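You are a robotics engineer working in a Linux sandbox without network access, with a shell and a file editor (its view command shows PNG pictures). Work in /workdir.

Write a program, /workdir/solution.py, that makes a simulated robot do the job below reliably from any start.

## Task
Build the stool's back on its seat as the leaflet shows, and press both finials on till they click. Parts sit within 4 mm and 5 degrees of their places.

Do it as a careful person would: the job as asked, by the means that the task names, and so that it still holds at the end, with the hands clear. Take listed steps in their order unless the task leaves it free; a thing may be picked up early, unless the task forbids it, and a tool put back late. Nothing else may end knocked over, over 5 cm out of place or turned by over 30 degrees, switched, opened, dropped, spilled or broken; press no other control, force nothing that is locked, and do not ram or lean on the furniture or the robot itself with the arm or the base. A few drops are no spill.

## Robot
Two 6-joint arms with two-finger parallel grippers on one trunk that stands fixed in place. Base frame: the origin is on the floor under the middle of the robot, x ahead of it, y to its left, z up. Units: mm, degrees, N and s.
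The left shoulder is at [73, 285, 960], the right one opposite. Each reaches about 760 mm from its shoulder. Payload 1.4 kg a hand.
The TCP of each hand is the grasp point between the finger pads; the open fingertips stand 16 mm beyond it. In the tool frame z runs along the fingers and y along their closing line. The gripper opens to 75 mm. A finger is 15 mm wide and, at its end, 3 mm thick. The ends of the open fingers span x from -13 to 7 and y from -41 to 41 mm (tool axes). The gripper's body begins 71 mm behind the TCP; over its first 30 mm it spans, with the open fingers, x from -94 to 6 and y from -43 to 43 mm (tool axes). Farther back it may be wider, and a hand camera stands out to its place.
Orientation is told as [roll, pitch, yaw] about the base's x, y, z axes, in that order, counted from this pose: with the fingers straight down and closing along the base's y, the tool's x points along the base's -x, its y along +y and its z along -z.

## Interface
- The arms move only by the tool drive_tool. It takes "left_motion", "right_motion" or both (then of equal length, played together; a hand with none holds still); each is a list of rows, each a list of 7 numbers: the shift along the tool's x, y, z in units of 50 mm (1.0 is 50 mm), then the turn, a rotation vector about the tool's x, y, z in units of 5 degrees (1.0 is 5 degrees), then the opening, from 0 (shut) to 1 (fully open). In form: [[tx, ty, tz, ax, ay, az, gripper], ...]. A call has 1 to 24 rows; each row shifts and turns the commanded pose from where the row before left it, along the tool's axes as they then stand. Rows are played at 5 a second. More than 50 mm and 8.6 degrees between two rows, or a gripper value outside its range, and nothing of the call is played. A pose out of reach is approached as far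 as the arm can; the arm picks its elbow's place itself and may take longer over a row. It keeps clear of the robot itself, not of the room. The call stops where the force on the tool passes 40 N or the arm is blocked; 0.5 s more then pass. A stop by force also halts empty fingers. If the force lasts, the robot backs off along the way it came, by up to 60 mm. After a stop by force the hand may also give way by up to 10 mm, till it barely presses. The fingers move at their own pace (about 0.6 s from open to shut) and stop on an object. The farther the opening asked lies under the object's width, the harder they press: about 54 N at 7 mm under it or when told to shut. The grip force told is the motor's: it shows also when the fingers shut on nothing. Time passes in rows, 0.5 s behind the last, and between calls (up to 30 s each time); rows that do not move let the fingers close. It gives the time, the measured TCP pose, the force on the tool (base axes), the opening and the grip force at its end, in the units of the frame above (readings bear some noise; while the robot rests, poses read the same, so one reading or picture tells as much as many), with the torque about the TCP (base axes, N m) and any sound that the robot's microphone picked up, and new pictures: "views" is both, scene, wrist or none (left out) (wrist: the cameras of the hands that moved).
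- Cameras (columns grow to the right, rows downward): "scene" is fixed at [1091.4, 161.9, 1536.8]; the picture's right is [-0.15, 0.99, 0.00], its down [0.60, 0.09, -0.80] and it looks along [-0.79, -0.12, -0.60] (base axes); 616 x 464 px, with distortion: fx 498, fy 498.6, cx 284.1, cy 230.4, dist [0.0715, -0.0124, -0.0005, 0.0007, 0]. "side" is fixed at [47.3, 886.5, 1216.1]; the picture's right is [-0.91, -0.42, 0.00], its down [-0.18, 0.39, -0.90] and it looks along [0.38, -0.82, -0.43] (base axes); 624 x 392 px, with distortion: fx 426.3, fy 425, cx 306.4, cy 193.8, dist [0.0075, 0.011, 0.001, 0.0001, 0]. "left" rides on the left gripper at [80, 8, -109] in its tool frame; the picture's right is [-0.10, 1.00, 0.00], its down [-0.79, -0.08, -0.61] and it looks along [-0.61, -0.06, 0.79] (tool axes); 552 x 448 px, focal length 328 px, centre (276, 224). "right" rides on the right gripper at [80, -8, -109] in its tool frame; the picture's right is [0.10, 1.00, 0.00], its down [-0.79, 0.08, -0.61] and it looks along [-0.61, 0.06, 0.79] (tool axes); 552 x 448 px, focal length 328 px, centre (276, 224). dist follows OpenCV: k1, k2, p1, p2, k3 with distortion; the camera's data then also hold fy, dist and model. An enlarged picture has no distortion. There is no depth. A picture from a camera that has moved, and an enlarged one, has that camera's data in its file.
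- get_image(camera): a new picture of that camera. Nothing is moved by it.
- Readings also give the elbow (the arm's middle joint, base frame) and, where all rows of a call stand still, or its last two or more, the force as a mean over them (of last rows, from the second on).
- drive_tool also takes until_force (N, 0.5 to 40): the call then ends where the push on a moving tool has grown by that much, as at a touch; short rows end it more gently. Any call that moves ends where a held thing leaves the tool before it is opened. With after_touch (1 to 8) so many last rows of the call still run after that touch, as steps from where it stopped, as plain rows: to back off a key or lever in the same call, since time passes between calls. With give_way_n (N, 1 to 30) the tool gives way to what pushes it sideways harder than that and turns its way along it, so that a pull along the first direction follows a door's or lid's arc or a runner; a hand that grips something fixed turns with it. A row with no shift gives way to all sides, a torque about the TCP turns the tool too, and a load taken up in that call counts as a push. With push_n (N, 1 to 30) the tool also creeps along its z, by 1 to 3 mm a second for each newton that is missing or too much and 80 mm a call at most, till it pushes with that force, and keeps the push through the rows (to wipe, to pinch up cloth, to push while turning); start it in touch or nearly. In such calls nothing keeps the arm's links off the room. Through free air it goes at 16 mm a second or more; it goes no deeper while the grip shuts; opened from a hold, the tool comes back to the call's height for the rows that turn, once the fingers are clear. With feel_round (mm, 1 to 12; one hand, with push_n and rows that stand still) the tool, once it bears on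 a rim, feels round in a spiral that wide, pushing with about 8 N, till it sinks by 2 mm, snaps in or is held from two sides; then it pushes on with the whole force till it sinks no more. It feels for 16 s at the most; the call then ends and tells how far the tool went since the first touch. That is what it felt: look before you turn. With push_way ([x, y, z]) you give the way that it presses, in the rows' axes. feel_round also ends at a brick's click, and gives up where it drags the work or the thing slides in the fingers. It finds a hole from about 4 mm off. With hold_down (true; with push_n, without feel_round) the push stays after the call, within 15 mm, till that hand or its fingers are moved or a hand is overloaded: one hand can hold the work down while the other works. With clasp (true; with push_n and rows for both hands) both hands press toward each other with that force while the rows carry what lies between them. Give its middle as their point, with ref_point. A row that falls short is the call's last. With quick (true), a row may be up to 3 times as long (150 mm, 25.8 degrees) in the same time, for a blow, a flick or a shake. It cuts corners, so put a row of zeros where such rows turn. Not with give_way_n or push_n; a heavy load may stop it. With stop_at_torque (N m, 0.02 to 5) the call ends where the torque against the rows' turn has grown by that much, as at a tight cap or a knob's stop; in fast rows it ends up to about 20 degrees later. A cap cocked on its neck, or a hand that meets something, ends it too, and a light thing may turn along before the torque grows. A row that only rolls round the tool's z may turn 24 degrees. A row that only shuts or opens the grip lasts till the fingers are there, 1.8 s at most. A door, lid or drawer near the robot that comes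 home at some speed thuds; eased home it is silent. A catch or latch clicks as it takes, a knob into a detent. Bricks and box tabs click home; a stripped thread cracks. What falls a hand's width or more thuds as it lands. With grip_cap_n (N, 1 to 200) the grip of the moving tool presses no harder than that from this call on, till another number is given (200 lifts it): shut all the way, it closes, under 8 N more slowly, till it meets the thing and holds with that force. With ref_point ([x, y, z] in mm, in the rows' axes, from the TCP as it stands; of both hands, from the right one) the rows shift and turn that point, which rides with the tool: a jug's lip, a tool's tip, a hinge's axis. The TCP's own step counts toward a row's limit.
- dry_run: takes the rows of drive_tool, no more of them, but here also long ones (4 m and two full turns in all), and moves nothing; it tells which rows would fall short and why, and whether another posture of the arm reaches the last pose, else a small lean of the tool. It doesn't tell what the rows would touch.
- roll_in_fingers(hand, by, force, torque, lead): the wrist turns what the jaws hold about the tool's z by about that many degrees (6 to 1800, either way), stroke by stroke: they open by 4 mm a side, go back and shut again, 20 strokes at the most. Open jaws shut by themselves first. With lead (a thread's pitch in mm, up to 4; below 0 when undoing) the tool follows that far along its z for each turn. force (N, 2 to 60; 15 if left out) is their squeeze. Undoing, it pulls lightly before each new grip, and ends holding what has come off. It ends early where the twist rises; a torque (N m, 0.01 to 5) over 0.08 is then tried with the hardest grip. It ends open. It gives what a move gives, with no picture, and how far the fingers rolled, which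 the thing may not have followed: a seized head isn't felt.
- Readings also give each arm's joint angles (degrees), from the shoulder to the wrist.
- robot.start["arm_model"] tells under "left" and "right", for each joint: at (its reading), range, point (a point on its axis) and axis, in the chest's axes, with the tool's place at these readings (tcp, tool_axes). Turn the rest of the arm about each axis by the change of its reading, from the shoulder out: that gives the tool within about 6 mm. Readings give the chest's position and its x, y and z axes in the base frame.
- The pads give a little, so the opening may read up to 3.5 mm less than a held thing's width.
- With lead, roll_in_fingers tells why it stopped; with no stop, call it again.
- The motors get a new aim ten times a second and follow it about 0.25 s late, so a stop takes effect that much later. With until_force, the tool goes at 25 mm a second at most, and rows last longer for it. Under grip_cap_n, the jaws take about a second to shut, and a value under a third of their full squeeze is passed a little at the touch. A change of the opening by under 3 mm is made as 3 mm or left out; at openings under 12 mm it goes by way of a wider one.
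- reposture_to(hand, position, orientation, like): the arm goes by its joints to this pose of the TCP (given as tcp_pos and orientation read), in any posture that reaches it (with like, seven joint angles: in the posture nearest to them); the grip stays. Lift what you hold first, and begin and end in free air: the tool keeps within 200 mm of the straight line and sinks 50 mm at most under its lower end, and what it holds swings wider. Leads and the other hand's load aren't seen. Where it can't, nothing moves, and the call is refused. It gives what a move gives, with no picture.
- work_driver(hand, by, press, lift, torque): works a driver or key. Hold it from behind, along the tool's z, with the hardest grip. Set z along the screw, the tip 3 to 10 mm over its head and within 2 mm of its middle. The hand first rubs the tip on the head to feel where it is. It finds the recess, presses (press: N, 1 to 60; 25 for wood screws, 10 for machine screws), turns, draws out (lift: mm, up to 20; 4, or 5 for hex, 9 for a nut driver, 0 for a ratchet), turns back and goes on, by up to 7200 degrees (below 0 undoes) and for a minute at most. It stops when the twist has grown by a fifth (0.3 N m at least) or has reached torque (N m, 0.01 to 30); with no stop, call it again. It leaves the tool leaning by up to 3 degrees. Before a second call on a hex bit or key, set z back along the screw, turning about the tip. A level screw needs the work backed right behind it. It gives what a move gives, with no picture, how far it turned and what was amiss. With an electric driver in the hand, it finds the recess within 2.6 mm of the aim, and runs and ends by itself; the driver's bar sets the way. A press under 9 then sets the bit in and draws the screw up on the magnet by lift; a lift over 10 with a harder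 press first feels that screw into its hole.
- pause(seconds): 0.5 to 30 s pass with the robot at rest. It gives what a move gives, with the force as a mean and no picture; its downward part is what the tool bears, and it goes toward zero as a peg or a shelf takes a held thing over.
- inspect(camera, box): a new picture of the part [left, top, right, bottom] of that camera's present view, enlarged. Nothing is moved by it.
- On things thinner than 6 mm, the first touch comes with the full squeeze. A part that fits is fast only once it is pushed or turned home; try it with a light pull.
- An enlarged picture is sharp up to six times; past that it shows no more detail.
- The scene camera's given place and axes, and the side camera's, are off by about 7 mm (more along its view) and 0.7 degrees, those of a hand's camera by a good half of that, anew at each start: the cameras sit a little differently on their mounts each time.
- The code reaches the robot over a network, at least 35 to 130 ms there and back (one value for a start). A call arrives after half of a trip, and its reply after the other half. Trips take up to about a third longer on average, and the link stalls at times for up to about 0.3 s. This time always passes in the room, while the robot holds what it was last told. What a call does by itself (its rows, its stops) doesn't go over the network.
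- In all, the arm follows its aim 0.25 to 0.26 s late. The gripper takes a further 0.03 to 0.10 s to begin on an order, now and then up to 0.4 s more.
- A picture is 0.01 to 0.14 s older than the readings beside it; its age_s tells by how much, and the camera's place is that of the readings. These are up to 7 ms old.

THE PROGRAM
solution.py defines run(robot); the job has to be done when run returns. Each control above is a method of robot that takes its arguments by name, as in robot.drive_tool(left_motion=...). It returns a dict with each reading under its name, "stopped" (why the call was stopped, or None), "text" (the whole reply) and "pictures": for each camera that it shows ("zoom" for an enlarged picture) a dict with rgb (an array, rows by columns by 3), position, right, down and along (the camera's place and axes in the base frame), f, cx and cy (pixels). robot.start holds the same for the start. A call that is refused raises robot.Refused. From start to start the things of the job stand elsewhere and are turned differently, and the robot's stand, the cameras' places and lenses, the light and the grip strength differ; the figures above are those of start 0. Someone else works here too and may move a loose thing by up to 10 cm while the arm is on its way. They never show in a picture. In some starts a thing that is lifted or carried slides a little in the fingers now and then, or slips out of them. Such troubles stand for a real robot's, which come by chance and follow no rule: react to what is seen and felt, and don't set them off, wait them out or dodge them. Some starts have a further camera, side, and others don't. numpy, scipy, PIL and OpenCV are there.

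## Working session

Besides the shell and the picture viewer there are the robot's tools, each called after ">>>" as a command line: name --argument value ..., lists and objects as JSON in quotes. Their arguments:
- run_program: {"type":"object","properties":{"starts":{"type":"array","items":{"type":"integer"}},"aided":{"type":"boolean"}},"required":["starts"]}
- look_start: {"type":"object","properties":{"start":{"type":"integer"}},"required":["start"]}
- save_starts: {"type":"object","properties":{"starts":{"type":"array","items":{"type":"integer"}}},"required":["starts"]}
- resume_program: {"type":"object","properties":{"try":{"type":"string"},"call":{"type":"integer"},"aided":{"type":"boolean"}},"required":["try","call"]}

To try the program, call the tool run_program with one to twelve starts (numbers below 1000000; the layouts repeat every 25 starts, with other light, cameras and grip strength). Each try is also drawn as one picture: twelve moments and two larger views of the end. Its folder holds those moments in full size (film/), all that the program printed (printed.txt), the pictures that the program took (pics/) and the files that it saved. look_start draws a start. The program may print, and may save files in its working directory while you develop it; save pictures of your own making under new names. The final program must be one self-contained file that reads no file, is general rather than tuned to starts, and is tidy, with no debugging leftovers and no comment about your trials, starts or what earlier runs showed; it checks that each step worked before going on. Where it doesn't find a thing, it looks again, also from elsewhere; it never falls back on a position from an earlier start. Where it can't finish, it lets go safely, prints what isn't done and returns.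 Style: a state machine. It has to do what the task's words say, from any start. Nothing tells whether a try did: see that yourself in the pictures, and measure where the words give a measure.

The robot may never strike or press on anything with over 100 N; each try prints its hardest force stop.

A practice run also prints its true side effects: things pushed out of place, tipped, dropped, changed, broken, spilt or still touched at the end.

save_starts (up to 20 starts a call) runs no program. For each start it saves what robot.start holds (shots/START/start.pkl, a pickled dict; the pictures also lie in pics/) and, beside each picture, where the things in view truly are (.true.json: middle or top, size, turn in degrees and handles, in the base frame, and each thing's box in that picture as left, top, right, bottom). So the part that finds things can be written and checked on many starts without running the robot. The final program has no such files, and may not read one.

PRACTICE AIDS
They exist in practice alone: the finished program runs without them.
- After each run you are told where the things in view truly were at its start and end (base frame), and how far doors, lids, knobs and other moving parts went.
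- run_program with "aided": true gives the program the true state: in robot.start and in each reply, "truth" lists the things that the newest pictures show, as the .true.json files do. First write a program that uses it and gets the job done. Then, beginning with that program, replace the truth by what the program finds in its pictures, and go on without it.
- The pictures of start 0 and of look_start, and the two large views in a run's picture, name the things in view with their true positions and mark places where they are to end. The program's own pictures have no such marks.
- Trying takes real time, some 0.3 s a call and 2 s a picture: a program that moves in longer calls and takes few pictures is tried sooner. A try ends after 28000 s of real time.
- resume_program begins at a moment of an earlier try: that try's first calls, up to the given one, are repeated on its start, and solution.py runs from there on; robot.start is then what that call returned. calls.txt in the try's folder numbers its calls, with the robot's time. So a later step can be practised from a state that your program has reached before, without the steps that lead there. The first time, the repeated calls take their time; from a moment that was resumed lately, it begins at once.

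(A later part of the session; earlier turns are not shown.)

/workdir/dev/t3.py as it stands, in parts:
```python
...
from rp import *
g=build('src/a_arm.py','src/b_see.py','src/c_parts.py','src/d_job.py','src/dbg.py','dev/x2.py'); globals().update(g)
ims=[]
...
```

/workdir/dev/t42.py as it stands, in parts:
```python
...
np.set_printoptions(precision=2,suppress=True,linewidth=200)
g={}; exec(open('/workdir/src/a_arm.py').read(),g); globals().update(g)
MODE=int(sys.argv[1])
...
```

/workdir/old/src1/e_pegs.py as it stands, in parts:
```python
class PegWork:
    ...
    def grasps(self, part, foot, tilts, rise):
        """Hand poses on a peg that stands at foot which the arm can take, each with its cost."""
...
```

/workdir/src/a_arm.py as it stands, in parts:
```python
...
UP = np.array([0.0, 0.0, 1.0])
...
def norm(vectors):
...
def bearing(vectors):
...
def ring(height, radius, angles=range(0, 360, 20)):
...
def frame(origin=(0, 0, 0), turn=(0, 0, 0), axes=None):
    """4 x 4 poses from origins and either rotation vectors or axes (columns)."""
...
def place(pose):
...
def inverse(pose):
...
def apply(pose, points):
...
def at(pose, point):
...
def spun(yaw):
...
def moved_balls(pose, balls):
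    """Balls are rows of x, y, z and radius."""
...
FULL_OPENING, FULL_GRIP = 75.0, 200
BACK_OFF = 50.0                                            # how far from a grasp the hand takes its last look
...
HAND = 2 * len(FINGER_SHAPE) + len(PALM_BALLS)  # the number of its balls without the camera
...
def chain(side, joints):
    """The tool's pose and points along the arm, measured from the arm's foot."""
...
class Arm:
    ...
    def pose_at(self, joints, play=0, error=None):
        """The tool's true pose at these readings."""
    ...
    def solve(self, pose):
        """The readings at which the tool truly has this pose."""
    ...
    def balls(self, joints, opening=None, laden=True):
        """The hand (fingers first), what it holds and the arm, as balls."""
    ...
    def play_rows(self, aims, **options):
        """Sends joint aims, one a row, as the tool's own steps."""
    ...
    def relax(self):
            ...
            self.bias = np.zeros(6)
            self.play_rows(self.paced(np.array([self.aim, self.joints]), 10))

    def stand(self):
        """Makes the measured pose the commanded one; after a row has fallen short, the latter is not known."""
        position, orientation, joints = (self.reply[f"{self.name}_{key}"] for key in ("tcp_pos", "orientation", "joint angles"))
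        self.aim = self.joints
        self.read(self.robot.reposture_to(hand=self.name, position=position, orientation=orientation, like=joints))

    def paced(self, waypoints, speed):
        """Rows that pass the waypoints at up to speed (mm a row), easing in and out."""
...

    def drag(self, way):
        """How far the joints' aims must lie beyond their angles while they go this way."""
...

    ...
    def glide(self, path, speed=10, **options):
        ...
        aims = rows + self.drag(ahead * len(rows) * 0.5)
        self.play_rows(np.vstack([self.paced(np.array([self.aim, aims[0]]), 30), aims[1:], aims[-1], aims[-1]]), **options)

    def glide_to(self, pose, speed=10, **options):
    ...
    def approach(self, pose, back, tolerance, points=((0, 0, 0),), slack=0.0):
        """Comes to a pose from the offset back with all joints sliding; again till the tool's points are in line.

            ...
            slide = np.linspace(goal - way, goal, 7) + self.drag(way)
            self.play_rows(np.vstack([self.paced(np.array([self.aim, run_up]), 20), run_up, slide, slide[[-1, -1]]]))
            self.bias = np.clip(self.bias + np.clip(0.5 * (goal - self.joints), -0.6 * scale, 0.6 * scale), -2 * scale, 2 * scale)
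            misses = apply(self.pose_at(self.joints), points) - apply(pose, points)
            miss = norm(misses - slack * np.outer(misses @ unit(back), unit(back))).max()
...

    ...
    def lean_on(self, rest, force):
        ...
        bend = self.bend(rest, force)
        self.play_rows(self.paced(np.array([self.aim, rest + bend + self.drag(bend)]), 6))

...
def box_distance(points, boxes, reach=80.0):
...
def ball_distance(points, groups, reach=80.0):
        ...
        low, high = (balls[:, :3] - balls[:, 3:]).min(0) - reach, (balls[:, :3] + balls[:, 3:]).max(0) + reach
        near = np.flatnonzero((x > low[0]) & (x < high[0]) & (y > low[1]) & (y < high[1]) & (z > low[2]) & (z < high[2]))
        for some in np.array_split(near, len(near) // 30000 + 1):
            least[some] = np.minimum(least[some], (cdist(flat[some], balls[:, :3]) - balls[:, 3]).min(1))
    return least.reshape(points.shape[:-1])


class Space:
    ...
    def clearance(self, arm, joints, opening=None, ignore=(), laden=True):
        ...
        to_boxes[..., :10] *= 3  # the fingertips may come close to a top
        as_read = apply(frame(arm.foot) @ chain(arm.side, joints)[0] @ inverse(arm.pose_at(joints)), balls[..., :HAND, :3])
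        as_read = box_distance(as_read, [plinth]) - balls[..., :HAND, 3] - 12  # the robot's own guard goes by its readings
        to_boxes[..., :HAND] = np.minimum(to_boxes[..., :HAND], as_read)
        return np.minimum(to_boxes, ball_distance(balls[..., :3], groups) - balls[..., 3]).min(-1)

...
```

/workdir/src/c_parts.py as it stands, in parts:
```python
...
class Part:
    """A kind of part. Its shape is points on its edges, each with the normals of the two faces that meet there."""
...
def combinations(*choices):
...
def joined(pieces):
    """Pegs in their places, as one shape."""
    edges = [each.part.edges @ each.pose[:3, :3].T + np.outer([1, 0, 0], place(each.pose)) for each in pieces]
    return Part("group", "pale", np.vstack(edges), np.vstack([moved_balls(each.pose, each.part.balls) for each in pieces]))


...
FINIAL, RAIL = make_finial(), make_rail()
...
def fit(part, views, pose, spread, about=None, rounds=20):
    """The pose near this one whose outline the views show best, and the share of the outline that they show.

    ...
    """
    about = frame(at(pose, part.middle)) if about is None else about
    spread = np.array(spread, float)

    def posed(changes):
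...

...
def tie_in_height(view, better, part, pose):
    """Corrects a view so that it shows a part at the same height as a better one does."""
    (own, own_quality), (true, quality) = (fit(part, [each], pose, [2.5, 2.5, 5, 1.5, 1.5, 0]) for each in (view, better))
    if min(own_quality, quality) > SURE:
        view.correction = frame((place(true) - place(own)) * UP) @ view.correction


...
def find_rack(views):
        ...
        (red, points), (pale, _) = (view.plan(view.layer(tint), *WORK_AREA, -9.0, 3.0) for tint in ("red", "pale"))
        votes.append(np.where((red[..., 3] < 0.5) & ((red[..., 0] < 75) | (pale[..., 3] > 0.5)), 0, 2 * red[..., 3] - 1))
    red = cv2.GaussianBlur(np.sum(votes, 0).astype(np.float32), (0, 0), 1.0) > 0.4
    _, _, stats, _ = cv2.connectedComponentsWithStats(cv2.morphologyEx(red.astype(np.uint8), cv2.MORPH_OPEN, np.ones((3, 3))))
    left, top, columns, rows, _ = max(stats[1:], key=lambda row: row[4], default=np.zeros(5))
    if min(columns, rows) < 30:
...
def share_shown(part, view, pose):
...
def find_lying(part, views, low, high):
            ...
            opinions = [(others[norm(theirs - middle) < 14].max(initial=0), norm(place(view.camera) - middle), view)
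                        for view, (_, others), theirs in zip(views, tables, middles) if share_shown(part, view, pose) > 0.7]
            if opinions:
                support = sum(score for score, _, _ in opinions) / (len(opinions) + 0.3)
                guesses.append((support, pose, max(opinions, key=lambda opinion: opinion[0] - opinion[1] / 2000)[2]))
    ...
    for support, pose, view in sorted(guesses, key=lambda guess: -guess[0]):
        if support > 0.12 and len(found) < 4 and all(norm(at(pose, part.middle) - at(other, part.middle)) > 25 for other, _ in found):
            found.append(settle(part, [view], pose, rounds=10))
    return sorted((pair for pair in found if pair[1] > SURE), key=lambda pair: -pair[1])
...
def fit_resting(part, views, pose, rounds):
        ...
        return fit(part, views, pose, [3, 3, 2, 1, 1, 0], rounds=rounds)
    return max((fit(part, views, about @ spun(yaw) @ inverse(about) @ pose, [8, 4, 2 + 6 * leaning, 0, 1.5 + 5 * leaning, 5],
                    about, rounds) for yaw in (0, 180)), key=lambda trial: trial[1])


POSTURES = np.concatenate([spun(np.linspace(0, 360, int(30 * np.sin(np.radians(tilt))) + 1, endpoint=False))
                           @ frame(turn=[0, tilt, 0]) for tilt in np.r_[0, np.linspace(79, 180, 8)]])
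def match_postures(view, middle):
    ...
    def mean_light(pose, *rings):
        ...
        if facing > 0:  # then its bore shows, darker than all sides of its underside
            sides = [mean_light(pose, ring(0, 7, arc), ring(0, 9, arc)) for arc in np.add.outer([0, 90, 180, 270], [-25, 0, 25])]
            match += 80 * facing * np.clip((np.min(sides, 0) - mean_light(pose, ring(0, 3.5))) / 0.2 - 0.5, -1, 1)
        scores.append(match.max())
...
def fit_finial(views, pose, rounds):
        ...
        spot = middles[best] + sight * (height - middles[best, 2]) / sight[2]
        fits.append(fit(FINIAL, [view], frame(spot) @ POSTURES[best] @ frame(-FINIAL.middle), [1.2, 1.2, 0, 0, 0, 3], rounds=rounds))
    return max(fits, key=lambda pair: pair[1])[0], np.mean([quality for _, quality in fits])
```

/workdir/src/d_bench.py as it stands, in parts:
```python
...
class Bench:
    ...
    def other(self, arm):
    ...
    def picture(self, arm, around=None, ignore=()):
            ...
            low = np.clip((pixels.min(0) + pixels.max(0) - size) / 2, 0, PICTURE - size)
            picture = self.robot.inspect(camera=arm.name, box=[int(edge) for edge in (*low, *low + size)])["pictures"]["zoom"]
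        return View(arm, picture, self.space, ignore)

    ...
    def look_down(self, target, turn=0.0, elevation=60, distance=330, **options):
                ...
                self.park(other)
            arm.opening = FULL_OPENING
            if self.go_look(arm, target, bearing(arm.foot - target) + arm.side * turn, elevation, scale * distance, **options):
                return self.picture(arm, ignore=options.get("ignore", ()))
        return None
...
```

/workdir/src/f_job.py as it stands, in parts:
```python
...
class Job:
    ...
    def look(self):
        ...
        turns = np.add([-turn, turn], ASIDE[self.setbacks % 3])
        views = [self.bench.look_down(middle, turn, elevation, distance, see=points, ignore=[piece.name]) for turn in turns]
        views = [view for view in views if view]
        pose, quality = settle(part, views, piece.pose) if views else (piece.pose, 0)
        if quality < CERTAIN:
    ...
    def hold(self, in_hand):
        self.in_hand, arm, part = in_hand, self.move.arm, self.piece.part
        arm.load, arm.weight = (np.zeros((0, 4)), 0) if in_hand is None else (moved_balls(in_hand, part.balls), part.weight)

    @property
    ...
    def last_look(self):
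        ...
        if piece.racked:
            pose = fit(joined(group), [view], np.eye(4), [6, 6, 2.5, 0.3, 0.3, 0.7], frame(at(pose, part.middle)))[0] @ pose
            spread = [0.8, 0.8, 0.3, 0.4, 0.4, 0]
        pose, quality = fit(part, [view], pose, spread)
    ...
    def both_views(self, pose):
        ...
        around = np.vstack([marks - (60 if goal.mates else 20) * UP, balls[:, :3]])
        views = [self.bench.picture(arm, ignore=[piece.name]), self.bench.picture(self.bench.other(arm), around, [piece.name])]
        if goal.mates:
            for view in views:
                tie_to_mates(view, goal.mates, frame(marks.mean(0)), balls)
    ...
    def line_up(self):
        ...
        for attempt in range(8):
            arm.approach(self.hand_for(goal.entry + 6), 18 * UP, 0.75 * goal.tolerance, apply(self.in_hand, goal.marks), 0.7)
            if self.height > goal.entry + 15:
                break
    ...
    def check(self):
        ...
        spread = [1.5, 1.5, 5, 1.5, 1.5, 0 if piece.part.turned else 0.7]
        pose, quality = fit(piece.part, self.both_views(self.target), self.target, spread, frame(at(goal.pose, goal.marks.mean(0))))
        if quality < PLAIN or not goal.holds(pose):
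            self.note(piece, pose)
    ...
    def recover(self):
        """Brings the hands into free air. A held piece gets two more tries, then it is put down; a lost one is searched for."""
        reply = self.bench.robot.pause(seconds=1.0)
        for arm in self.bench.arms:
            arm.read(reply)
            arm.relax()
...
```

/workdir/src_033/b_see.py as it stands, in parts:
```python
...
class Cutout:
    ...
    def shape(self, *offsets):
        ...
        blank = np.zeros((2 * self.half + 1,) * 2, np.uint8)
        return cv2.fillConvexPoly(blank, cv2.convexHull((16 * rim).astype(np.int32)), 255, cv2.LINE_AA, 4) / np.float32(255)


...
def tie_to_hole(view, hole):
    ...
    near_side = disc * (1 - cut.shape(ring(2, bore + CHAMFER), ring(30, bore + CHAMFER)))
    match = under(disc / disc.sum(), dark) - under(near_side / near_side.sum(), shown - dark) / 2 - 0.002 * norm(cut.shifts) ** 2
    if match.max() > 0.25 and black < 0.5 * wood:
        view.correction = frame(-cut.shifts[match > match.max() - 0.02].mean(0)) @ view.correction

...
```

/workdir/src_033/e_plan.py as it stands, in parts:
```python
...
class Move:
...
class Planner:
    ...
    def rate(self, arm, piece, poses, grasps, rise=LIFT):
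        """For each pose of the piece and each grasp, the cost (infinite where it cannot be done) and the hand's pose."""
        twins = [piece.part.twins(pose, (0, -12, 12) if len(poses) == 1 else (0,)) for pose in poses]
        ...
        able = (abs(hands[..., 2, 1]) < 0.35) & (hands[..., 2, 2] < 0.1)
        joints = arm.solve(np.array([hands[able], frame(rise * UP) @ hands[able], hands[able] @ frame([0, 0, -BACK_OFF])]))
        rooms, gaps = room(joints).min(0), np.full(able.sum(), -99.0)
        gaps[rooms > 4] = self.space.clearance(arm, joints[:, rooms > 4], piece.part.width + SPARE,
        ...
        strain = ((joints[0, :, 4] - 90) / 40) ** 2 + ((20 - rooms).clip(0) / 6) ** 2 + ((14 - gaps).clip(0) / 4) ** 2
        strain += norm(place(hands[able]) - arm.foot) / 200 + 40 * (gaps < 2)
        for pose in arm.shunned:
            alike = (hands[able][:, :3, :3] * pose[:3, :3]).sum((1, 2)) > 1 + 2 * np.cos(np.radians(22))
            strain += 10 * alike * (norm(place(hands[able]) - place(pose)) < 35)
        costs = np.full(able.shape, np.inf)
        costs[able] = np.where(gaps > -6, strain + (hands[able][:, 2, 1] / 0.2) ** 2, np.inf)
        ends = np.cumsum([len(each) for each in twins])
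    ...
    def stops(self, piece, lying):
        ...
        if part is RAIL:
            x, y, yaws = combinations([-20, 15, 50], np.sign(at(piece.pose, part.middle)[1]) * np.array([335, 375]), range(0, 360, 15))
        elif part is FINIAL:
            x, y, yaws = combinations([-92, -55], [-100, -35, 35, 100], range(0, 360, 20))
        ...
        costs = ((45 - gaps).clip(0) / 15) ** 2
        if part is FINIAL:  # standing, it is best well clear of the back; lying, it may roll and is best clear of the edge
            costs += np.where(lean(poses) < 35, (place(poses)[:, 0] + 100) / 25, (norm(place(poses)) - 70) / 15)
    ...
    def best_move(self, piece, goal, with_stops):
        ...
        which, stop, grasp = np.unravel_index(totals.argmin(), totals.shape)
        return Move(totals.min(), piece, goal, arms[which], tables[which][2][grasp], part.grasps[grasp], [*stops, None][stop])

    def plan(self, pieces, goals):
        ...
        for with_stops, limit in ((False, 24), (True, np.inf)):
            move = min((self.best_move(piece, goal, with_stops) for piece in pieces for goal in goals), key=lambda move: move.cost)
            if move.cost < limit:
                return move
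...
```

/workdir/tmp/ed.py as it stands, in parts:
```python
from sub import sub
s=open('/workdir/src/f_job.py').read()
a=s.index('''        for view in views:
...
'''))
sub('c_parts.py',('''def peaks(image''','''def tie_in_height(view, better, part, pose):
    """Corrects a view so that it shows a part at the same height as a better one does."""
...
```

```bash
cd /workdir && PYTHONPATH=tools python - <<'E'
from sub import sub
sub('a_arm.py',
('''        position, orientation, joints = (self.reply[f"{self.name}_{key}"] for key in ("tcp_pos", "orientation", "joint angles"))
''','''        keys = ("tcp_pos", "orientation", "joint angles")
        position, orientation, joints = (self.reply[f"{self.name}_{key}"] for key in keys)
'''),
('''        self.play_rows(np.vstack([self.paced(np.array([self.aim, aims[0]]), 30), aims[1:], aims[-1], aims[-1]]), **options)
''','''        self.play_rows(np.vstack([self.rows_to(aims[0], 30), aims[1:], aims[-1], aims[-1]]), **options)
'''),
('''    def drag(self, way):''','''    def rows_to(self, aim, speed):
        return self.paced(np.array([self.aim, aim]), speed)

    def drag(self, way):'''),
('self.paced(np.array([self.aim, self.joints]), 10)','self.rows_to(self.joints, 10)'),
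('self.paced(np.array([self.aim, run_up]), 20)','self.rows_to(run_up, 20)'),
('self.paced(np.array([self.aim, rest + bend + self.drag(bend)]), 6)','self.rows_to(rest + bend + self.drag(bend), 6)'),
('''            self.bias = np.clip(self.bias + np.clip(0.5 * (goal - self.joints), -0.6 * scale, 0.6 * scale), -2 * scale, 2 * scale)
''','''            correction = np.clip(0.5 * (goal - self.joints), -0.6 * scale, 0.6 * scale)
            self.bias = np.clip(self.bias + correction, -2 * scale, 2 * scale)
'''),
('''        near = np.flatnonzero((x > low[0]) & (x < high[0]) & (y > low[1]) & (y < high[1]) & (z > low[2]) & (z < high[2]))
''','''        near = np.flatnonzero((x > low[0]) & (x < high[0]) & (y > low[1]) & (y < high[1])
                              & (z > low[2]) & (z < high[2]))
'''),
('''        as_read = apply(frame(arm.foot) @ chain(arm.side, joints)[0] @ inverse(arm.pose_at(joints)), balls[..., :HAND, :3])
        as_read = box_distance(as_read, [plinth]) - balls[..., :HAND, 3] - 12  # the robot's own guard goes by its readings
        to_boxes[..., :HAND] = np.minimum(to_boxes[..., :HAND], as_read)
''','''        as_read = frame(arm.foot) @ chain(arm.side, joints)[0] @ inverse(arm.pose_at(joints))
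        guarded = box_distance(apply(as_read, balls[..., :HAND, :3]), [plinth]) - balls[..., :HAND, 3] - 12
        to_boxes[..., :HAND] = np.minimum(to_boxes[..., :HAND], guarded)  # the robot guards itself by its readings
'''))
sub('b_see.py',
('''        return cv2.fillConvexPoly(blank, cv2.convexHull((16 * rim).astype(np.int32)), 255, cv2.LINE_AA, 4) / np.float32(255)
''','''        hull = cv2.convexHull((16 * rim).astype(np.int32))
        return cv2.fillConvexPoly(blank, hull, 255, cv2.LINE_AA, 4) / np.float32(255)
'''),
('''    match = under(disc / disc.sum(), dark) - under(near_side / near_side.sum(), shown - dark) / 2 - 0.002 * norm(cut.shifts) ** 2
''','''    match = under(disc / disc.sum(), dark) - under(near_side / near_side.sum(), shown - dark) / 2
    match -= 0.002 * norm(cut.shifts) ** 2
'''))
sub('c_parts.py',
('''    return Part("group", "pale", np.vstack(edges), np.vstack([moved_balls(each.pose, each.part.balls) for each in pieces]))
''','''    balls = [moved_balls(each.pose, each.part.balls) for each in pieces]
    return Part("group", "pale", np.vstack(edges), np.vstack(balls))
'''),
('''    (own, own_quality), (true, quality) = (fit(part, [each], pose, [2.5, 2.5, 5, 1.5, 1.5, 0]) for each in (view, better))
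''','''    spread = [2.5, 2.5, 5, 1.5, 1.5, 0]
    (own, own_quality), (true, quality) = (fit(part, [each], pose, spread) for each in (view, better))
'''),
('''        votes.append(np.where((red[..., 3] < 0.5) & ((red[..., 0] < 75) | (pale[..., 3] > 0.5)), 0, 2 * red[..., 3] - 1))
''','''        hidden = (red[..., 3] < 0.5) & ((red[..., 0] < 75) | (pale[..., 3] > 0.5))
        votes.append(np.where(hidden, 0, 2 * red[..., 3] - 1))
'''),
('''    _, _, stats, _ = cv2.connectedComponentsWithStats(cv2.morphologyEx(red.astype(np.uint8), cv2.MORPH_OPEN, np.ones((3, 3))))
''','''    red = cv2.morphologyEx(red.astype(np.uint8), cv2.MORPH_OPEN, np.ones((3, 3)))
    stats = cv2.connectedComponentsWithStats(red)[2]
'''),
('''                        for view, (_, others), theirs in zip(views, tables, middles) if share_shown(part, view, pose) > 0.7]
''','''                        for view, (_, others), theirs in zip(views, tables, middles)
                        if share_shown(part, view, pose) > 0.7]
'''),
('''        if support > 0.12 and len(found) < 4 and all(norm(at(pose, part.middle) - at(other, part.middle)) > 25 for other, _ in found):
''','''        apart = all(norm(at(pose, part.middle) - at(other, part.middle)) > 25 for other, _ in found)
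        if support > 0.12 and len(found) < 4 and apart:
'''),
('''    return max((fit(part, views, about @ spun(yaw) @ inverse(about) @ pose, [8, 4, 2 + 6 * leaning, 0, 1.5 + 5 * leaning, 5],
                    about, rounds) for yaw in (0, 180)), key=lambda trial: trial[1])
''','''    spread = [8, 4, 2 + 6 * leaning, 0, 1.5 + 5 * leaning, 5]
    trials = [fit(part, views, about @ spun(yaw) @ inverse(about) @ pose, spread, about, rounds) for yaw in (0, 180)]
    return max(trials, key=lambda trial: trial[1])
'''),
('''            sides = [mean_light(pose, ring(0, 7, arc), ring(0, 9, arc)) for arc in np.add.outer([0, 90, 180, 270], [-25, 0, 25])]
''','''            arcs = np.add.outer([0, 90, 180, 270], [-25, 0, 25])
            sides = [mean_light(pose, ring(0, 7, arc), ring(0, 9, arc)) for arc in arcs]
'''),
('''        fits.append(fit(FINIAL, [view], frame(spot) @ POSTURES[best] @ frame(-FINIAL.middle), [1.2, 1.2, 0, 0, 0, 3], rounds=rounds))
''','''        guess = frame(spot) @ POSTURES[best] @ frame(-FINIAL.middle)
        fits.append(fit(FINIAL, [view], guess, [1.2, 1.2, 0, 0, 0, 3], rounds=rounds))
'''))
sub('d_bench.py',
('''            picture = self.robot.inspect(camera=arm.name, box=[int(edge) for edge in (*low, *low + size)])["pictures"]["zoom"]
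''','''            edges = [int(edge) for edge in (*low, *low + size)]
            picture = self.robot.inspect(camera=arm.name, box=edges)["pictures"]["zoom"]
'''),
('''            arm.opening = FULL_OPENING
            if self.go_look(arm, target, bearing(arm.foot - target) + arm.side * turn, elevation, scale * distance, **options):
''','''            arm.opening, azimuth = FULL_OPENING, bearing(arm.foot - target) + arm.side * turn
            if self.go_look(arm, target, azimuth, elevation, scale * distance, **options):
'''))
sub('e_plan.py',
('''"""For each pose of the piece and each grasp, the cost (infinite where it cannot be done) and the hand's pose."""''',
 '''"""For each pose of the piece and each grasp, the cost (infinite if it cannot be done) and the hand's pose."""'''),
('''        joints = arm.solve(np.array([hands[able], frame(rise * UP) @ hands[able], hands[able] @ frame([0, 0, -BACK_OFF])]))
''','''        level = hands[able]
        joints = arm.solve(np.array([level, frame(rise * UP) @ level, level @ frame([0, 0, -BACK_OFF])]))
'''),
('norm(place(hands[able]) - arm.foot) / 200','norm(place(level) - arm.foot) / 200'),
('alike = (hands[able][:, :3, :3]','alike = (level[:, :3, :3]'),
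('(norm(place(hands[able]) - place(pose)) < 35)','(norm(place(level) - place(pose)) < 35)'),
('(hands[able][:, 2, 1] / 0.2)','(level[:, 2, 1] / 0.2)'),
('''            x, y, yaws = combinations([-20, 15, 50], np.sign(at(piece.pose, part.middle)[1]) * np.array([335, 375]), range(0, 360, 15))
''','''            side = np.sign(at(piece.pose, part.middle)[1])
            x, y, yaws = combinations([-20, 15, 50], [335 * side, 375 * side], range(0, 360, 15))
'''),
('# standing, it is best well clear of the back; lying, it may roll and is best clear of the edge','# standing, it is best well clear of the back; lying, it may roll over the edge'),
('''        return Move(totals.min(), piece, goal, arms[which], tables[which][2][grasp], part.grasps[grasp], [*stops, None][stop])
''','''        hand = tables[which][2][grasp]
        return Move(totals.min(), piece, goal, arms[which], hand, part.grasps[grasp], [*stops, None][stop])
'''),
('''            move = min((self.best_move(piece, goal, with_stops) for piece in pieces for goal in goals), key=lambda move: move.cost)
''','''            moves = [self.best_move(piece, goal, with_stops) for piece in pieces for goal in goals]
            move = min(moves, key=lambda move: move.cost)
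'''))
sub('f_job.py',
('''        views = [self.bench.look_down(middle, turn, elevation, distance, see=points, ignore=[piece.name]) for turn in turns]
''','''        views = [self.bench.look_down(middle, turn, elevation, distance, see=points, ignore=[piece.name])
                 for turn in turns]
'''),
('''        arm.load, arm.weight = (np.zeros((0, 4)), 0) if in_hand is None else (moved_balls(in_hand, part.balls), part.weight)
''','''        arm.load = np.zeros((0, 4)) if in_hand is None else moved_balls(in_hand, part.balls)
        arm.weight = 0.0 if in_hand is None else part.weight
'''),
('''            pose = fit(joined(group), [view], np.eye(4), [6, 6, 2.5, 0.3, 0.3, 0.7], frame(at(pose, part.middle)))[0] @ pose
''','''            about = frame(at(pose, part.middle))
            pose = fit(joined(group), [view], np.eye(4), [6, 6, 2.5, 0.3, 0.3, 0.7], about)[0] @ pose
'''),
('''        views = [self.bench.picture(arm, ignore=[piece.name]), self.bench.picture(self.bench.other(arm), around, [piece.name])]
''','''        views = [self.bench.picture(arm, ignore=[piece.name]),
                 self.bench.picture(self.bench.other(arm), around, ignore=[piece.name])]
'''),
('''            arm.approach(self.hand_for(goal.entry + 6), 18 * UP, 0.75 * goal.tolerance, apply(self.in_hand, goal.marks), 0.7)
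''','''            marks = apply(self.in_hand, goal.marks)
            arm.approach(self.hand_for(goal.entry + 6), 18 * UP, 0.75 * goal.tolerance, marks, slack=0.7)
'''),
('''        pose, quality = fit(piece.part, self.both_views(self.target), self.target, spread, frame(at(goal.pose, goal.marks.mean(0))))
''','''        about = frame(at(goal.pose, goal.marks.mean(0)))
        pose, quality = fit(piece.part, self.both_views(self.target), self.target, spread, about)
'''),
('''"""Brings the hands into free air. A held piece gets two more tries, then it is put down; a lost one is searched for."""''',
'''"""Brings the hands into free air.

        A held piece gets two more tries, then it is put down; a lost one is searched for.
        """'''))
E
awk 'length>120{print FILENAME":"FNR":"$0}' src/[a-y]_*.py | cut -c1-220; OMP_NUM_THREADS=1 python tools/kin.py 14 ; sh tools/b.sh
```

```text
14 (0, 1) placed 11 rF52* rS5 rS7 rS6 rS6 rS5 rS5 lP7 rP6 lR27* lR8 lF25* lF5 lF37* rF7 t 591 cpu 61 
```

>>> run_program --starts '[245,270,247,240,230,231,236,239,242,246,224,226]'

```text
start 245: the program ran to its end; ended at 1147 s after 493 calls; force stops 0; side effects: none; picture: runs/034_start245/film.png
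truly, at the start (base frame, mm): back post middle [575.0, -290.0, 842.0], turned -90.0 degrees; spindle middle [505.0, -150.0, 827.0], turned -90.0 degrees; spindle middle [435.0, -220.0, 827.0], turned -90.0 degrees; spindle middle [505.0, -220.0, 827.0], turned -90.0 degrees; spindle middle [505.0, -290.0, 827.0], turned -90.0 degrees; spindle middle [575.0, -220.0, 827.0], turned -90.0 degrees; spindle middle [435.0, -150.0, 827.0], turned -90.0 degrees; back post middle [575.0, -150.0, 842.0], turned -90.0 degrees; back rail middle [436.0, 493.0, 756.0], turned 69.0 degrees; ball finial middle [736.0, -256.0, 754.0], turned 121.0 degrees; ball finial middle [366.0, -336.0, 754.0], turned -136.0 degrees; stool seat middle [458.0, 100.0, 754.0], turned -90.0 degrees
truly, at the end (base frame, mm): back post middle [500.0, -22.0, 845.0], turned -71.0 degrees; spindle middle [565.0, 36.0, 830.0], turned -65.0 degrees; spindle middle [565.0, 164.0, 830.0], turned -35.0 degrees; spindle middle [580.0, 78.0, 830.0], turned -48.0 degrees; spindle middle [580.0, 122.0, 830.0], turned -60.0 degrees; spindle middle [537.0, 1.0, 830.0], turned -71.0 degrees; spindle middle [537.0, 199.0, 830.0], turned -42.0 degrees; back post middle [500.0, 222.0, 845.0], turned -86.0 degrees; back rail middle [539.0, 100.0, 914.0], turned -90.0 degrees; ball finial middle [500.0, 222.0, 949.0], turned -133.0 degrees; ball finial middle [500.0, -22.0, 949.0], turned -142.0 degrees; stool seat middle [458.0, 100.0, 754.0], turned -90.0 degrees
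the finial is not seen in front of the hand | the left finial does not go in | END #493 t=1147 placed 11

start 270: the program ran to its end; ended at 1172 s after 488 calls; force stops 0; side effects: none; picture: runs/034_start270/film.png
truly, at the start (base frame, mm): back post middle [575.0, -290.0, 842.0], turned -90.0 degrees; spindle middle [505.0, -150.0, 827.0], turned -90.0 degrees; spindle middle [435.0, -220.0, 827.0], turned -90.0 degrees; spindle middle [505.0, -220.0, 827.0], turned -90.0 degrees; spindle middle [505.0, -290.0, 827.0], turned -90.0 degrees; spindle middle [575.0, -220.0, 827.0], turned -90.0 degrees; spindle middle [435.0, -150.0, 827.0], turned -90.0 degrees; back post middle [575.0, -150.0, 842.0], turned -90.0 degrees; back rail middle [436.0, 493.0, 756.0], turned 69.0 degrees; ball finial middle [736.0, -256.0, 754.0], turned 121.0 degrees; ball finial middle [366.0, -336.0, 754.0], turned -136.0 degrees; stool seat middle [458.0, 100.0, 754.0], turned -90.0 degrees
truly, at the end (base frame, mm): back post middle [500.0, -23.0, 845.0], turned -60.0 degrees; spindle middle [566.0, 35.0, 830.0], turned -65.0 degrees; spindle middle [566.0, 164.0, 830.0], turned -39.0 degrees; spindle middle [581.0, 77.0, 830.0], turned -47.0 degrees; spindle middle [581.0, 122.0, 830.0], turned -60.0 degrees; spindle middle [538.0, 1.0, 830.0], turned -69.0 degrees; spindle middle [538.0, 199.0, 830.0], turned -44.0 degrees; back post middle [500.0, 222.0, 845.0], turned -88.0 degrees; back rail middle [539.0, 100.0, 914.0], turned -90.0 degrees; ball finial middle [500.0, 222.0, 949.0], turned 43.0 degrees; ball finial middle [500.0, -23.0, 949.0], turned -151.0 degrees; stool seat middle [458.0, 100.0, 754.0], turned -90.0 degrees
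STOPPED 332 stopped in row 2 (right hand): the held thing left the tool; the commanded pose is now the measure | the right arm was stopped in row 2 (right hand): the held thing left the tool; the commanded pose is now the m | END #488 t=1172 placed 11

start 247: the program ran to its end; ended at 1249 s after 548 calls; force stops 0; side effects: none; picture: runs/034_start247/film.png
truly, at the start (base frame, mm): back post middle [475.0, -440.0, 842.0], turned -90.0 degrees; spindle middle [405.0, -300.0, 827.0], turned -90.0 degrees; spindle middle [335.0, -370.0, 827.0], turned -90.0 degrees; spindle middle [405.0, -370.0, 827.0], turned -90.0 degrees; spindle middle [405.0, -440.0, 827.0], turned -90.0 degrees; spindle middle [475.0, -370.0, 827.0], turned -90.0 degrees; spindle middle [335.0, -300.0, 827.0], turned -90.0 degrees; back post middle [475.0, -300.0, 842.0], turned -90.0 degrees; back rail middle [424.0, 288.0, 756.0], turned 142.0 degrees; ball finial middle [236.0, -247.0, 754.0], turned 145.0 degrees; ball finial middle [307.0, -520.0, 754.0], turned 174.0 degrees; stool seat middle [358.0, -50.0, 754.0], turned -90.0 degrees
truly, at the end (base frame, mm): back post middle [399.0, 72.0, 845.0], turned -44.0 degrees; spindle middle [480.0, -28.0, 830.0], turned -8.0 degrees; spindle middle [480.0, -72.0, 830.0], turned 11.0 degrees; spindle middle [466.0, -114.0, 830.0], turned -30.0 degrees; spindle middle [437.0, 49.0, 830.0], turned -52.0 degrees; spindle middle [438.0, -149.0, 830.0], turned -59.0 degrees; spindle middle [465.0, 14.0, 830.0], turned 12.0 degrees; back post middle [400.0, -173.0, 845.0], turned -15.0 degrees; back rail middle [439.0, -50.0, 914.0], turned -90.0 degrees; ball finial middle [399.0, 72.0, 949.0], turned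 24.0 degrees; ball finial middle [400.0, -173.0, 949.0], turned -137.0 degrees; stool seat middle [358.0, -50.0, 754.0], turned -90.0 degrees
the spindle 5 does not sit right | the spindle is not seen in front of the hand | END #548 t=1249 placed 11

start 240: the program ran to its end; ended at 1019 s after 450 calls; force stops 0; side effects: none; picture: runs/034_start240/film.png
truly, at the start (base frame, mm): back post middle [525.0, -440.0, 842.0], turned -90.0 degrees; spindle middle [455.0, -300.0, 827.0], turned -90.0 degrees; spindle middle [385.0, -370.0, 827.0], turned -90.0 degrees; spindle middle [455.0, -370.0, 827.0], turned -90.0 degrees; spindle middle [455.0, -440.0, 827.0], turned -90.0 degrees; spindle middle [525.0, -370.0, 827.0], turned -90.0 degrees; spindle middle [385.0, -300.0, 827.0], turned -90.0 degrees; back post middle [525.0, -300.0, 842.0], turned -90.0 degrees; back rail middle [418.0, 314.0, 756.0], turned -55.0 degrees; ball finial middle [623.0, -438.0, 754.0], turned -21.0 degrees; ball finial middle [299.0, -424.0, 754.0], turned 114.0 degrees; stool seat middle [408.0, -50.0, 754.0], turned -90.0 degrees
truly, at the end (base frame, mm): back post middle [450.0, -172.0, 845.0], turned -60.0 degrees; spindle middle [515.0, -114.0, 830.0], turned -59.0 degrees; spindle middle [487.0, 49.0, 830.0], turned -66.0 degrees; spindle middle [515.0, 14.0, 830.0], turned 0.0 degrees; spindle middle [530.0, -28.0, 830.0], turned -3.0 degrees; spindle middle [487.0, -149.0, 830.0], turned -58.0 degrees; spindle middle [530.0, -72.0, 830.0], turned -10.0 degrees; back post middle [450.0, 72.0, 845.0], turned -87.0 degrees; back rail middle [489.0, -50.0, 914.0], turned -90.0 degrees; ball finial middle [450.0, 72.0, 949.0], turned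 133.0 degrees; ball finial middle [450.0, -172.0, 949.0], turned -147.0 degrees; stool seat middle [408.0, -50.0, 754.0], turned -90.0 degrees
the left finial does not go in | END #450 t=1019 placed 11

start 230: the program ran to its end; ended at 1245 s after 545 calls; force stops 1, the hardest at 40 N; side effects: none; picture: runs/034_start230/film.png
truly, at the start (base frame, mm): back post middle [475.0, -340.0, 842.0], turned -90.0 degrees; spindle middle [405.0, -200.0, 827.0], turned -90.0 degrees; spindle middle [335.0, -270.0, 827.0], turned -90.0 degrees; spindle middle [405.0, -270.0, 827.0], turned -90.0 degrees; spindle middle [405.0, -340.0, 827.0], turned -90.0 degrees; spindle middle [475.0, -270.0, 827.0], turned -90.0 degrees; spindle middle [335.0, -200.0, 827.0], turned -90.0 degrees; back post middle [475.0, -200.0, 842.0], turned -90.0 degrees; back rail middle [430.0, 371.0, 756.0], turned -36.0 degrees; ball finial middle [557.0, -10.0, 754.0], turned 156.0 degrees; ball finial middle [210.0, -198.0, 754.0], turned -105.0 degrees; stool seat middle [358.0, 50.0, 754.0], turned -90.0 degrees
truly, at the end (base frame, mm): back post middle [400.0, -73.0, 845.0], turned -79.0 degrees; spindle middle [465.0, 114.0, 830.0], turned 9.0 degrees; spindle middle [480.0, 28.0, 830.0], turned -2.0 degrees; spindle middle [465.0, -15.0, 830.0], turned -33.0 degrees; spindle middle [480.0, 72.0, 830.0], turned -33.0 degrees; spindle middle [438.0, -49.0, 830.0], turned -70.0 degrees; spindle middle [437.0, 149.0, 830.0], turned -55.0 degrees; back post middle [400.0, 172.0, 845.0], turned -109.0 degrees; back rail middle [439.0, 50.0, 914.0], turned -90.0 degrees; ball finial middle [400.0, 172.0, 949.0], turned 121.0 degrees; ball finial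 middle [400.0, -73.0, 949.0], turned 30.0 degrees; stool seat middle [358.0, 50.0, 754.0], turned -90.0 degrees; leaflet middle [721.0, 444.0, 873.0], turned -87.0 degrees
STOPPED 361 stopped in row 1 (left hand): the force on the tool passed its limit at 40 N (the readings are fro | the left arm was stopped in row 1 (left hand): the force on the tool passed its limit at 40 N (the readings ar | the right finial does not go in | END #545 t=1245 placed 11

start 231: the program ran to its end; ended at 1202 s after 524 calls; force stops 0; side effects: none; picture: runs/034_start231/film.png
truly, at the start (base frame, mm): back post middle [525.0, -340.0, 842.0], turned -90.0 degrees; spindle middle [455.0, -200.0, 827.0], turned -90.0 degrees; spindle middle [385.0, -270.0, 827.0], turned -90.0 degrees; spindle middle [455.0, -270.0, 827.0], turned -90.0 degrees; spindle middle [455.0, -340.0, 827.0], turned -90.0 degrees; spindle middle [525.0, -270.0, 827.0], turned -90.0 degrees; spindle middle [385.0, -200.0, 827.0], turned -90.0 degrees; back post middle [525.0, -200.0, 842.0], turned -90.0 degrees; back rail middle [493.0, 378.0, 756.0], turned 119.0 degrees; ball finial middle [509.0, -430.0, 754.0], turned 25.0 degrees; ball finial middle [338.0, -332.0, 754.0], turned -116.0 degrees; stool seat middle [408.0, 50.0, 754.0], turned -90.0 degrees
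truly, at the end (base frame, mm): back post middle [450.0, -72.0, 845.0], turned -75.0 degrees; spindle middle [530.0, 72.0, 830.0], turned -13.0 degrees; spindle middle [530.0, 28.0, 830.0], turned -11.0 degrees; spindle middle [515.0, -14.0, 830.0], turned -56.0 degrees; spindle middle [487.0, 149.0, 830.0], turned -44.0 degrees; spindle middle [487.0, -49.0, 830.0], turned -60.0 degrees; spindle middle [515.0, 114.0, 830.0], turned 12.0 degrees; back post middle [450.0, 172.0, 845.0], turned -95.0 degrees; back rail middle [489.0, 50.0, 914.0], turned -90.0 degrees; ball finial middle [450.0, -72.0, 949.0], turned 109.0 degrees; ball finial middle [450.0, 172.0, 949.0], turned 103.0 degrees; stool seat middle [408.0, 50.0, 754.0], turned -90.0 degrees
the rail is not seen in front of the hand | SHORT 341 right row 6 (row 6: the arm would meet the robot's body; short by 3.0 mm and 2.0 degrees) | STOPPED 342 stopped (right hand): the arm was blocked (hand on the robot's body); the commanded pose is now th | the right arm has not arrived | the finial was not gripped | the hand does not get to the finial | the hand does not get to the finial | END #524 t=1202 placed 11

start 236: the program ran to its end; ended at 1165 s after 510 calls; force stops 0; side effects: none; picture: runs/034_start236/film.png
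truly, at the start (base frame, mm): back post middle [575.0, -290.0, 842.0], turned -90.0 degrees; spindle middle [505.0, -150.0, 827.0], turned -90.0 degrees; spindle middle [435.0, -220.0, 827.0], turned -90.0 degrees; spindle middle [505.0, -220.0, 827.0], turned -90.0 degrees; spindle middle [505.0, -290.0, 827.0], turned -90.0 degrees; spindle middle [575.0, -220.0, 827.0], turned -90.0 degrees; spindle middle [435.0, -150.0, 827.0], turned -90.0 degrees; back post middle [575.0, -150.0, 842.0], turned -90.0 degrees; back rail middle [506.0, 460.0, 756.0], turned 62.0 degrees; ball finial middle [344.0, -97.0, 754.0], turned 144.0 degrees; ball finial middle [707.0, -106.0, 754.0], turned -47.0 degrees; stool seat middle [457.0, 100.0, 754.0], turned -90.0 degrees
truly, at the end (base frame, mm): back post middle [500.0, -22.0, 845.0], turned -73.0 degrees; spindle middle [565.0, 36.0, 830.0], turned -65.0 degrees; spindle middle [580.0, 123.0, 830.0], turned -24.0 degrees; spindle middle [580.0, 78.0, 830.0], turned -48.0 degrees; spindle middle [565.0, 165.0, 830.0], turned -39.0 degrees; spindle middle [537.0, 1.0, 830.0], turned -69.0 degrees; spindle middle [537.0, 199.0, 830.0], turned -52.0 degrees; back post middle [499.0, 223.0, 845.0], turned -88.0 degrees; back rail middle [539.0, 100.0, 914.0], turned -90.0 degrees; ball finial middle [500.0, -22.0, 949.0], turned 123.0 degrees; ball finial middle [500.0, 223.0, 949.0], turned -59.0 degrees; stool seat middle [457.0, 100.0, 754.0], turned -90.0 degrees
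the left finial does not go in | the left finial does not go in | END #510 t=1165 placed 11

start 239: the program ran to its end; ended at 1090 s after 470 calls; force stops 0; side effects: none; picture: runs/034_start239/film.png
truly, at the start (base frame, mm): back post middle [575.0, -340.0, 842.0], turned -90.0 degrees; spindle middle [505.0, -200.0, 827.0], turned -90.0 degrees; spindle middle [435.0, -270.0, 827.0], turned -90.0 degrees; spindle middle [505.0, -270.0, 827.0], turned -90.0 degrees; spindle middle [505.0, -340.0, 827.0], turned -90.0 degrees; spindle middle [575.0, -270.0, 827.0], turned -90.0 degrees; spindle middle [435.0, -200.0, 827.0], turned -90.0 degrees; back post middle [575.0, -200.0, 842.0], turned -90.0 degrees; back rail middle [476.0, 375.0, 756.0], turned -143.0 degrees; ball finial middle [651.0, -44.0, 754.0], turned -7.0 degrees; ball finial middle [368.0, -159.0, 754.0], turned -56.0 degrees; stool seat middle [458.0, 50.0, 754.0], turned -90.0 degrees
truly, at the end (base frame, mm): back post middle [500.0, -72.0, 845.0], turned -81.0 degrees; spindle middle [565.0, -14.0, 830.0], turned -61.0 degrees; spindle middle [565.0, 114.0, 830.0], turned -22.0 degrees; spindle middle [580.0, 72.0, 830.0], turned -11.0 degrees; spindle middle [580.0, 28.0, 830.0], turned -32.0 degrees; spindle middle [537.0, -49.0, 830.0], turned -68.0 degrees; spindle middle [537.0, 149.0, 830.0], turned -56.0 degrees; back post middle [500.0, 172.0, 845.0], turned -58.0 degrees; back rail middle [539.0, 50.0, 914.0], turned -90.0 degrees; ball finial middle [500.0, 172.0, 949.0], turned 170.0 degrees; ball finial middle [500.0, -72.0, 949.0], turned -134.0 degrees; stool seat middle [458.0, 50.0, 754.0], turned -90.0 degrees
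END #470 t=1090 placed 11

start 242: the program ran to its end; ended at 1510 s after 623 calls; force stops 0; side effects: none; picture: runs/034_start242/film.png
truly, at the start (base frame, mm): back post middle [525.0, -240.0, 842.0], turned -90.0 degrees; spindle middle [455.0, -100.0, 827.0], turned -90.0 degrees; spindle middle [385.0, -170.0, 827.0], turned -90.0 degrees; spindle middle [455.0, -170.0, 827.0], turned -90.0 degrees; spindle middle [455.0, -240.0, 827.0], turned -90.0 degrees; spindle middle [525.0, -170.0, 827.0], turned -90.0 degrees; spindle middle [385.0, -100.0, 827.0], turned -90.0 degrees; back post middle [525.0, -100.0, 842.0], turned -90.0 degrees; back rail middle [427.0, 506.0, 756.0], turned -138.0 degrees; ball finial middle [269.0, -166.0, 754.0], turned 6.0 degrees; ball finial middle [313.0, -287.0, 754.0], turned -172.0 degrees; stool seat middle [408.0, 150.0, 754.0], turned -90.0 degrees
truly, at the end (base frame, mm): back post middle [450.0, 28.0, 845.0], turned -60.0 degrees; spindle middle [515.0, 86.0, 830.0], turned -75.0 degrees; spindle middle [530.0, 172.0, 830.0], turned -8.0 degrees; spindle middle [530.0, 128.0, 830.0], turned -44.0 degrees; spindle middle [515.0, 214.0, 830.0], turned -57.0 degrees; spindle middle [487.0, 51.0, 830.0], turned -60.0 degrees; spindle middle [487.0, 249.0, 830.0], turned -43.0 degrees; back post middle [450.0, 272.0, 845.0], turned -86.0 degrees; back rail middle [489.0, 150.0, 914.0], turned -90.0 degrees; ball finial middle [450.0, 28.0, 949.0], turned -57.0 degrees; ball finial middle [450.0, 272.0, 949.0], turned -64.0 degrees; stool seat middle [408.0, 150.0, 754.0], turned -90.0 degrees; leaflet middle [703.0, 428.0, 873.0], turned -86.0 degrees
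the finial is not where it was | the left finial does not go in | the finial is not where it was | END #623 t=1510 placed 11

start 246: the program ran to its end; ended at 1099 s after 473 calls; force stops 0; side effects: none; picture: runs/034_start246/film.png
truly, at the start (base frame, mm): back post middle [525.0, -390.0, 842.0], turned -90.0 degrees; spindle middle [455.0, -250.0, 827.0], turned -90.0 degrees; spindle middle [385.0, -320.0, 827.0], turned -90.0 degrees; spindle middle [455.0, -320.0, 827.0], turned -90.0 degrees; spindle middle [455.0, -390.0, 827.0], turned -90.0 degrees; spindle middle [525.0, -320.0, 827.0], turned -90.0 degrees; spindle middle [385.0, -250.0, 827.0], turned -90.0 degrees; back post middle [525.0, -250.0, 842.0], turned -90.0 degrees; back rail middle [425.0, 331.0, 756.0], turned -61.0 degrees; ball finial middle [340.0, -284.0, 754.0], turned 133.0 degrees; ball finial middle [248.0, -263.0, 754.0], turned -105.0 degrees; stool seat middle [408.0, 0.0, 754.0], turned -90.0 degrees
truly, at the end (base frame, mm): back post middle [449.0, -123.0, 845.0], turned -79.0 degrees; spindle middle [487.0, -99.0, 830.0], turned -77.0 degrees; spindle middle [515.0, 64.0, 830.0], turned -22.0 degrees; spindle middle [530.0, 22.0, 830.0], turned -15.0 degrees; spindle middle [487.0, 99.0, 830.0], turned -45.0 degrees; spindle middle [530.0, -22.0, 830.0], turned -34.0 degrees; spindle middle [515.0, -64.0, 830.0], turned -89.0 degrees; back post middle [450.0, 123.0, 845.0], turned -76.0 degrees; back rail middle [489.0, 0.0, 914.0], turned -90.0 degrees; ball finial middle [450.0, 123.0, 949.0], turned -81.0 degrees; ball finial middle [450.0, -123.0, 949.0], turned -115.0 degrees
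the right finial does not go in | END #473 t=1098 placed 11

start 224: the program ran to its end; ended at 1045 s after 448 calls; force stops 0; side effects: none; picture: runs/034_start224/film.png
truly, at the start (base frame, mm): back post middle [575.0, -440.0, 842.0], turned -90.0 degrees; spindle middle [505.0, -300.0, 827.0], turned -90.0 degrees; spindle middle [435.0, -370.0, 827.0], turned -90.0 degrees; spindle middle [505.0, -370.0, 827.0], turned -90.0 degrees; spindle middle [505.0, -440.0, 827.0], turned -90.0 degrees; spindle middle [575.0, -370.0, 827.0], turned -90.0 degrees; spindle middle [435.0, -300.0, 827.0], turned -90.0 degrees; back post middle [575.0, -300.0, 842.0], turned -90.0 degrees; back rail middle [429.0, 282.0, 756.0], turned -48.0 degrees; ball finial middle [341.0, -535.0, 754.0], turned 19.0 degrees; ball finial middle [323.0, -424.0, 754.0], turned -105.0 degrees; stool seat middle [458.0, -50.0, 754.0], turned -90.0 degrees
truly, at the end (base frame, mm): back post middle [500.0, -172.0, 845.0], turned -53.0 degrees; spindle middle [580.0, -28.0, 830.0], turned -15.0 degrees; spindle middle [537.0, 49.0, 830.0], turned -30.0 degrees; spindle middle [580.0, -72.0, 830.0], turned -28.0 degrees; spindle middle [565.0, -114.0, 830.0], turned -32.0 degrees; spindle middle [537.0, -149.0, 830.0], turned -66.0 degrees; spindle middle [565.0, 14.0, 830.0], turned 9.0 degrees; back post middle [500.0, 72.0, 845.0], turned -70.0 degrees; back rail middle [539.0, -50.0, 914.0], turned -90.0 degrees; ball finial middle [500.0, -173.0, 949.0], turned 169.0 degrees; ball finial middle [500.0, 73.0, 949.0], turned -136.0 degrees; stool seat middle [458.0, -50.0, 754.0], turned -90.0 degrees
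END #448 t=1045 placed 11

start 226: the program ran to its end; ended at 1250 s after 500 calls; force stops 0; side effects: none; picture: runs/034_start226/film.png
truly, at the start (base frame, mm): back post middle [575.0, -390.0, 842.0], turned -90.0 degrees; spindle middle [505.0, -250.0, 827.0], turned -90.0 degrees; spindle middle [435.0, -320.0, 827.0], turned -90.0 degrees; spindle middle [505.0, -320.0, 827.0], turned -90.0 degrees; spindle middle [505.0, -390.0, 827.0], turned -90.0 degrees; spindle middle [575.0, -320.0, 827.0], turned -90.0 degrees; spindle middle [435.0, -250.0, 827.0], turned -90.0 degrees; back post middle [575.0, -250.0, 842.0], turned -90.0 degrees; back rail middle [453.0, 358.0, 756.0], turned 3.0 degrees; ball finial middle [535.0, -198.0, 754.0], turned 47.0 degrees; ball finial middle [303.0, -199.0, 754.0], turned -33.0 degrees; stool seat middle [458.0, 0.0, 754.0], turned -90.0 degrees
truly, at the end (base frame, mm): back post middle [500.0, -122.0, 845.0], turned -79.0 degrees; spindle middle [580.0, -22.0, 830.0], turned -46.0 degrees; spindle middle [537.0, 99.0, 830.0], turned -31.0 degrees; spindle middle [580.0, 22.0, 830.0], turned -10.0 degrees; spindle middle [565.0, -64.0, 830.0], turned -38.0 degrees; spindle middle [537.0, -99.0, 830.0], turned -60.0 degrees; spindle middle [565.0, 64.0, 830.0], turned -16.0 degrees; back post middle [499.0, 123.0, 845.0], turned -56.0 degrees; back rail middle [539.0, 0.0, 914.0], turned -90.0 degrees; ball finial middle [500.0, -122.0, 949.0], turned 82.0 degrees; ball finial middle [499.0, 123.0, 949.0], turned 100.0 degrees
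the finial is not where it was | END #500 t=1250 placed 11
```

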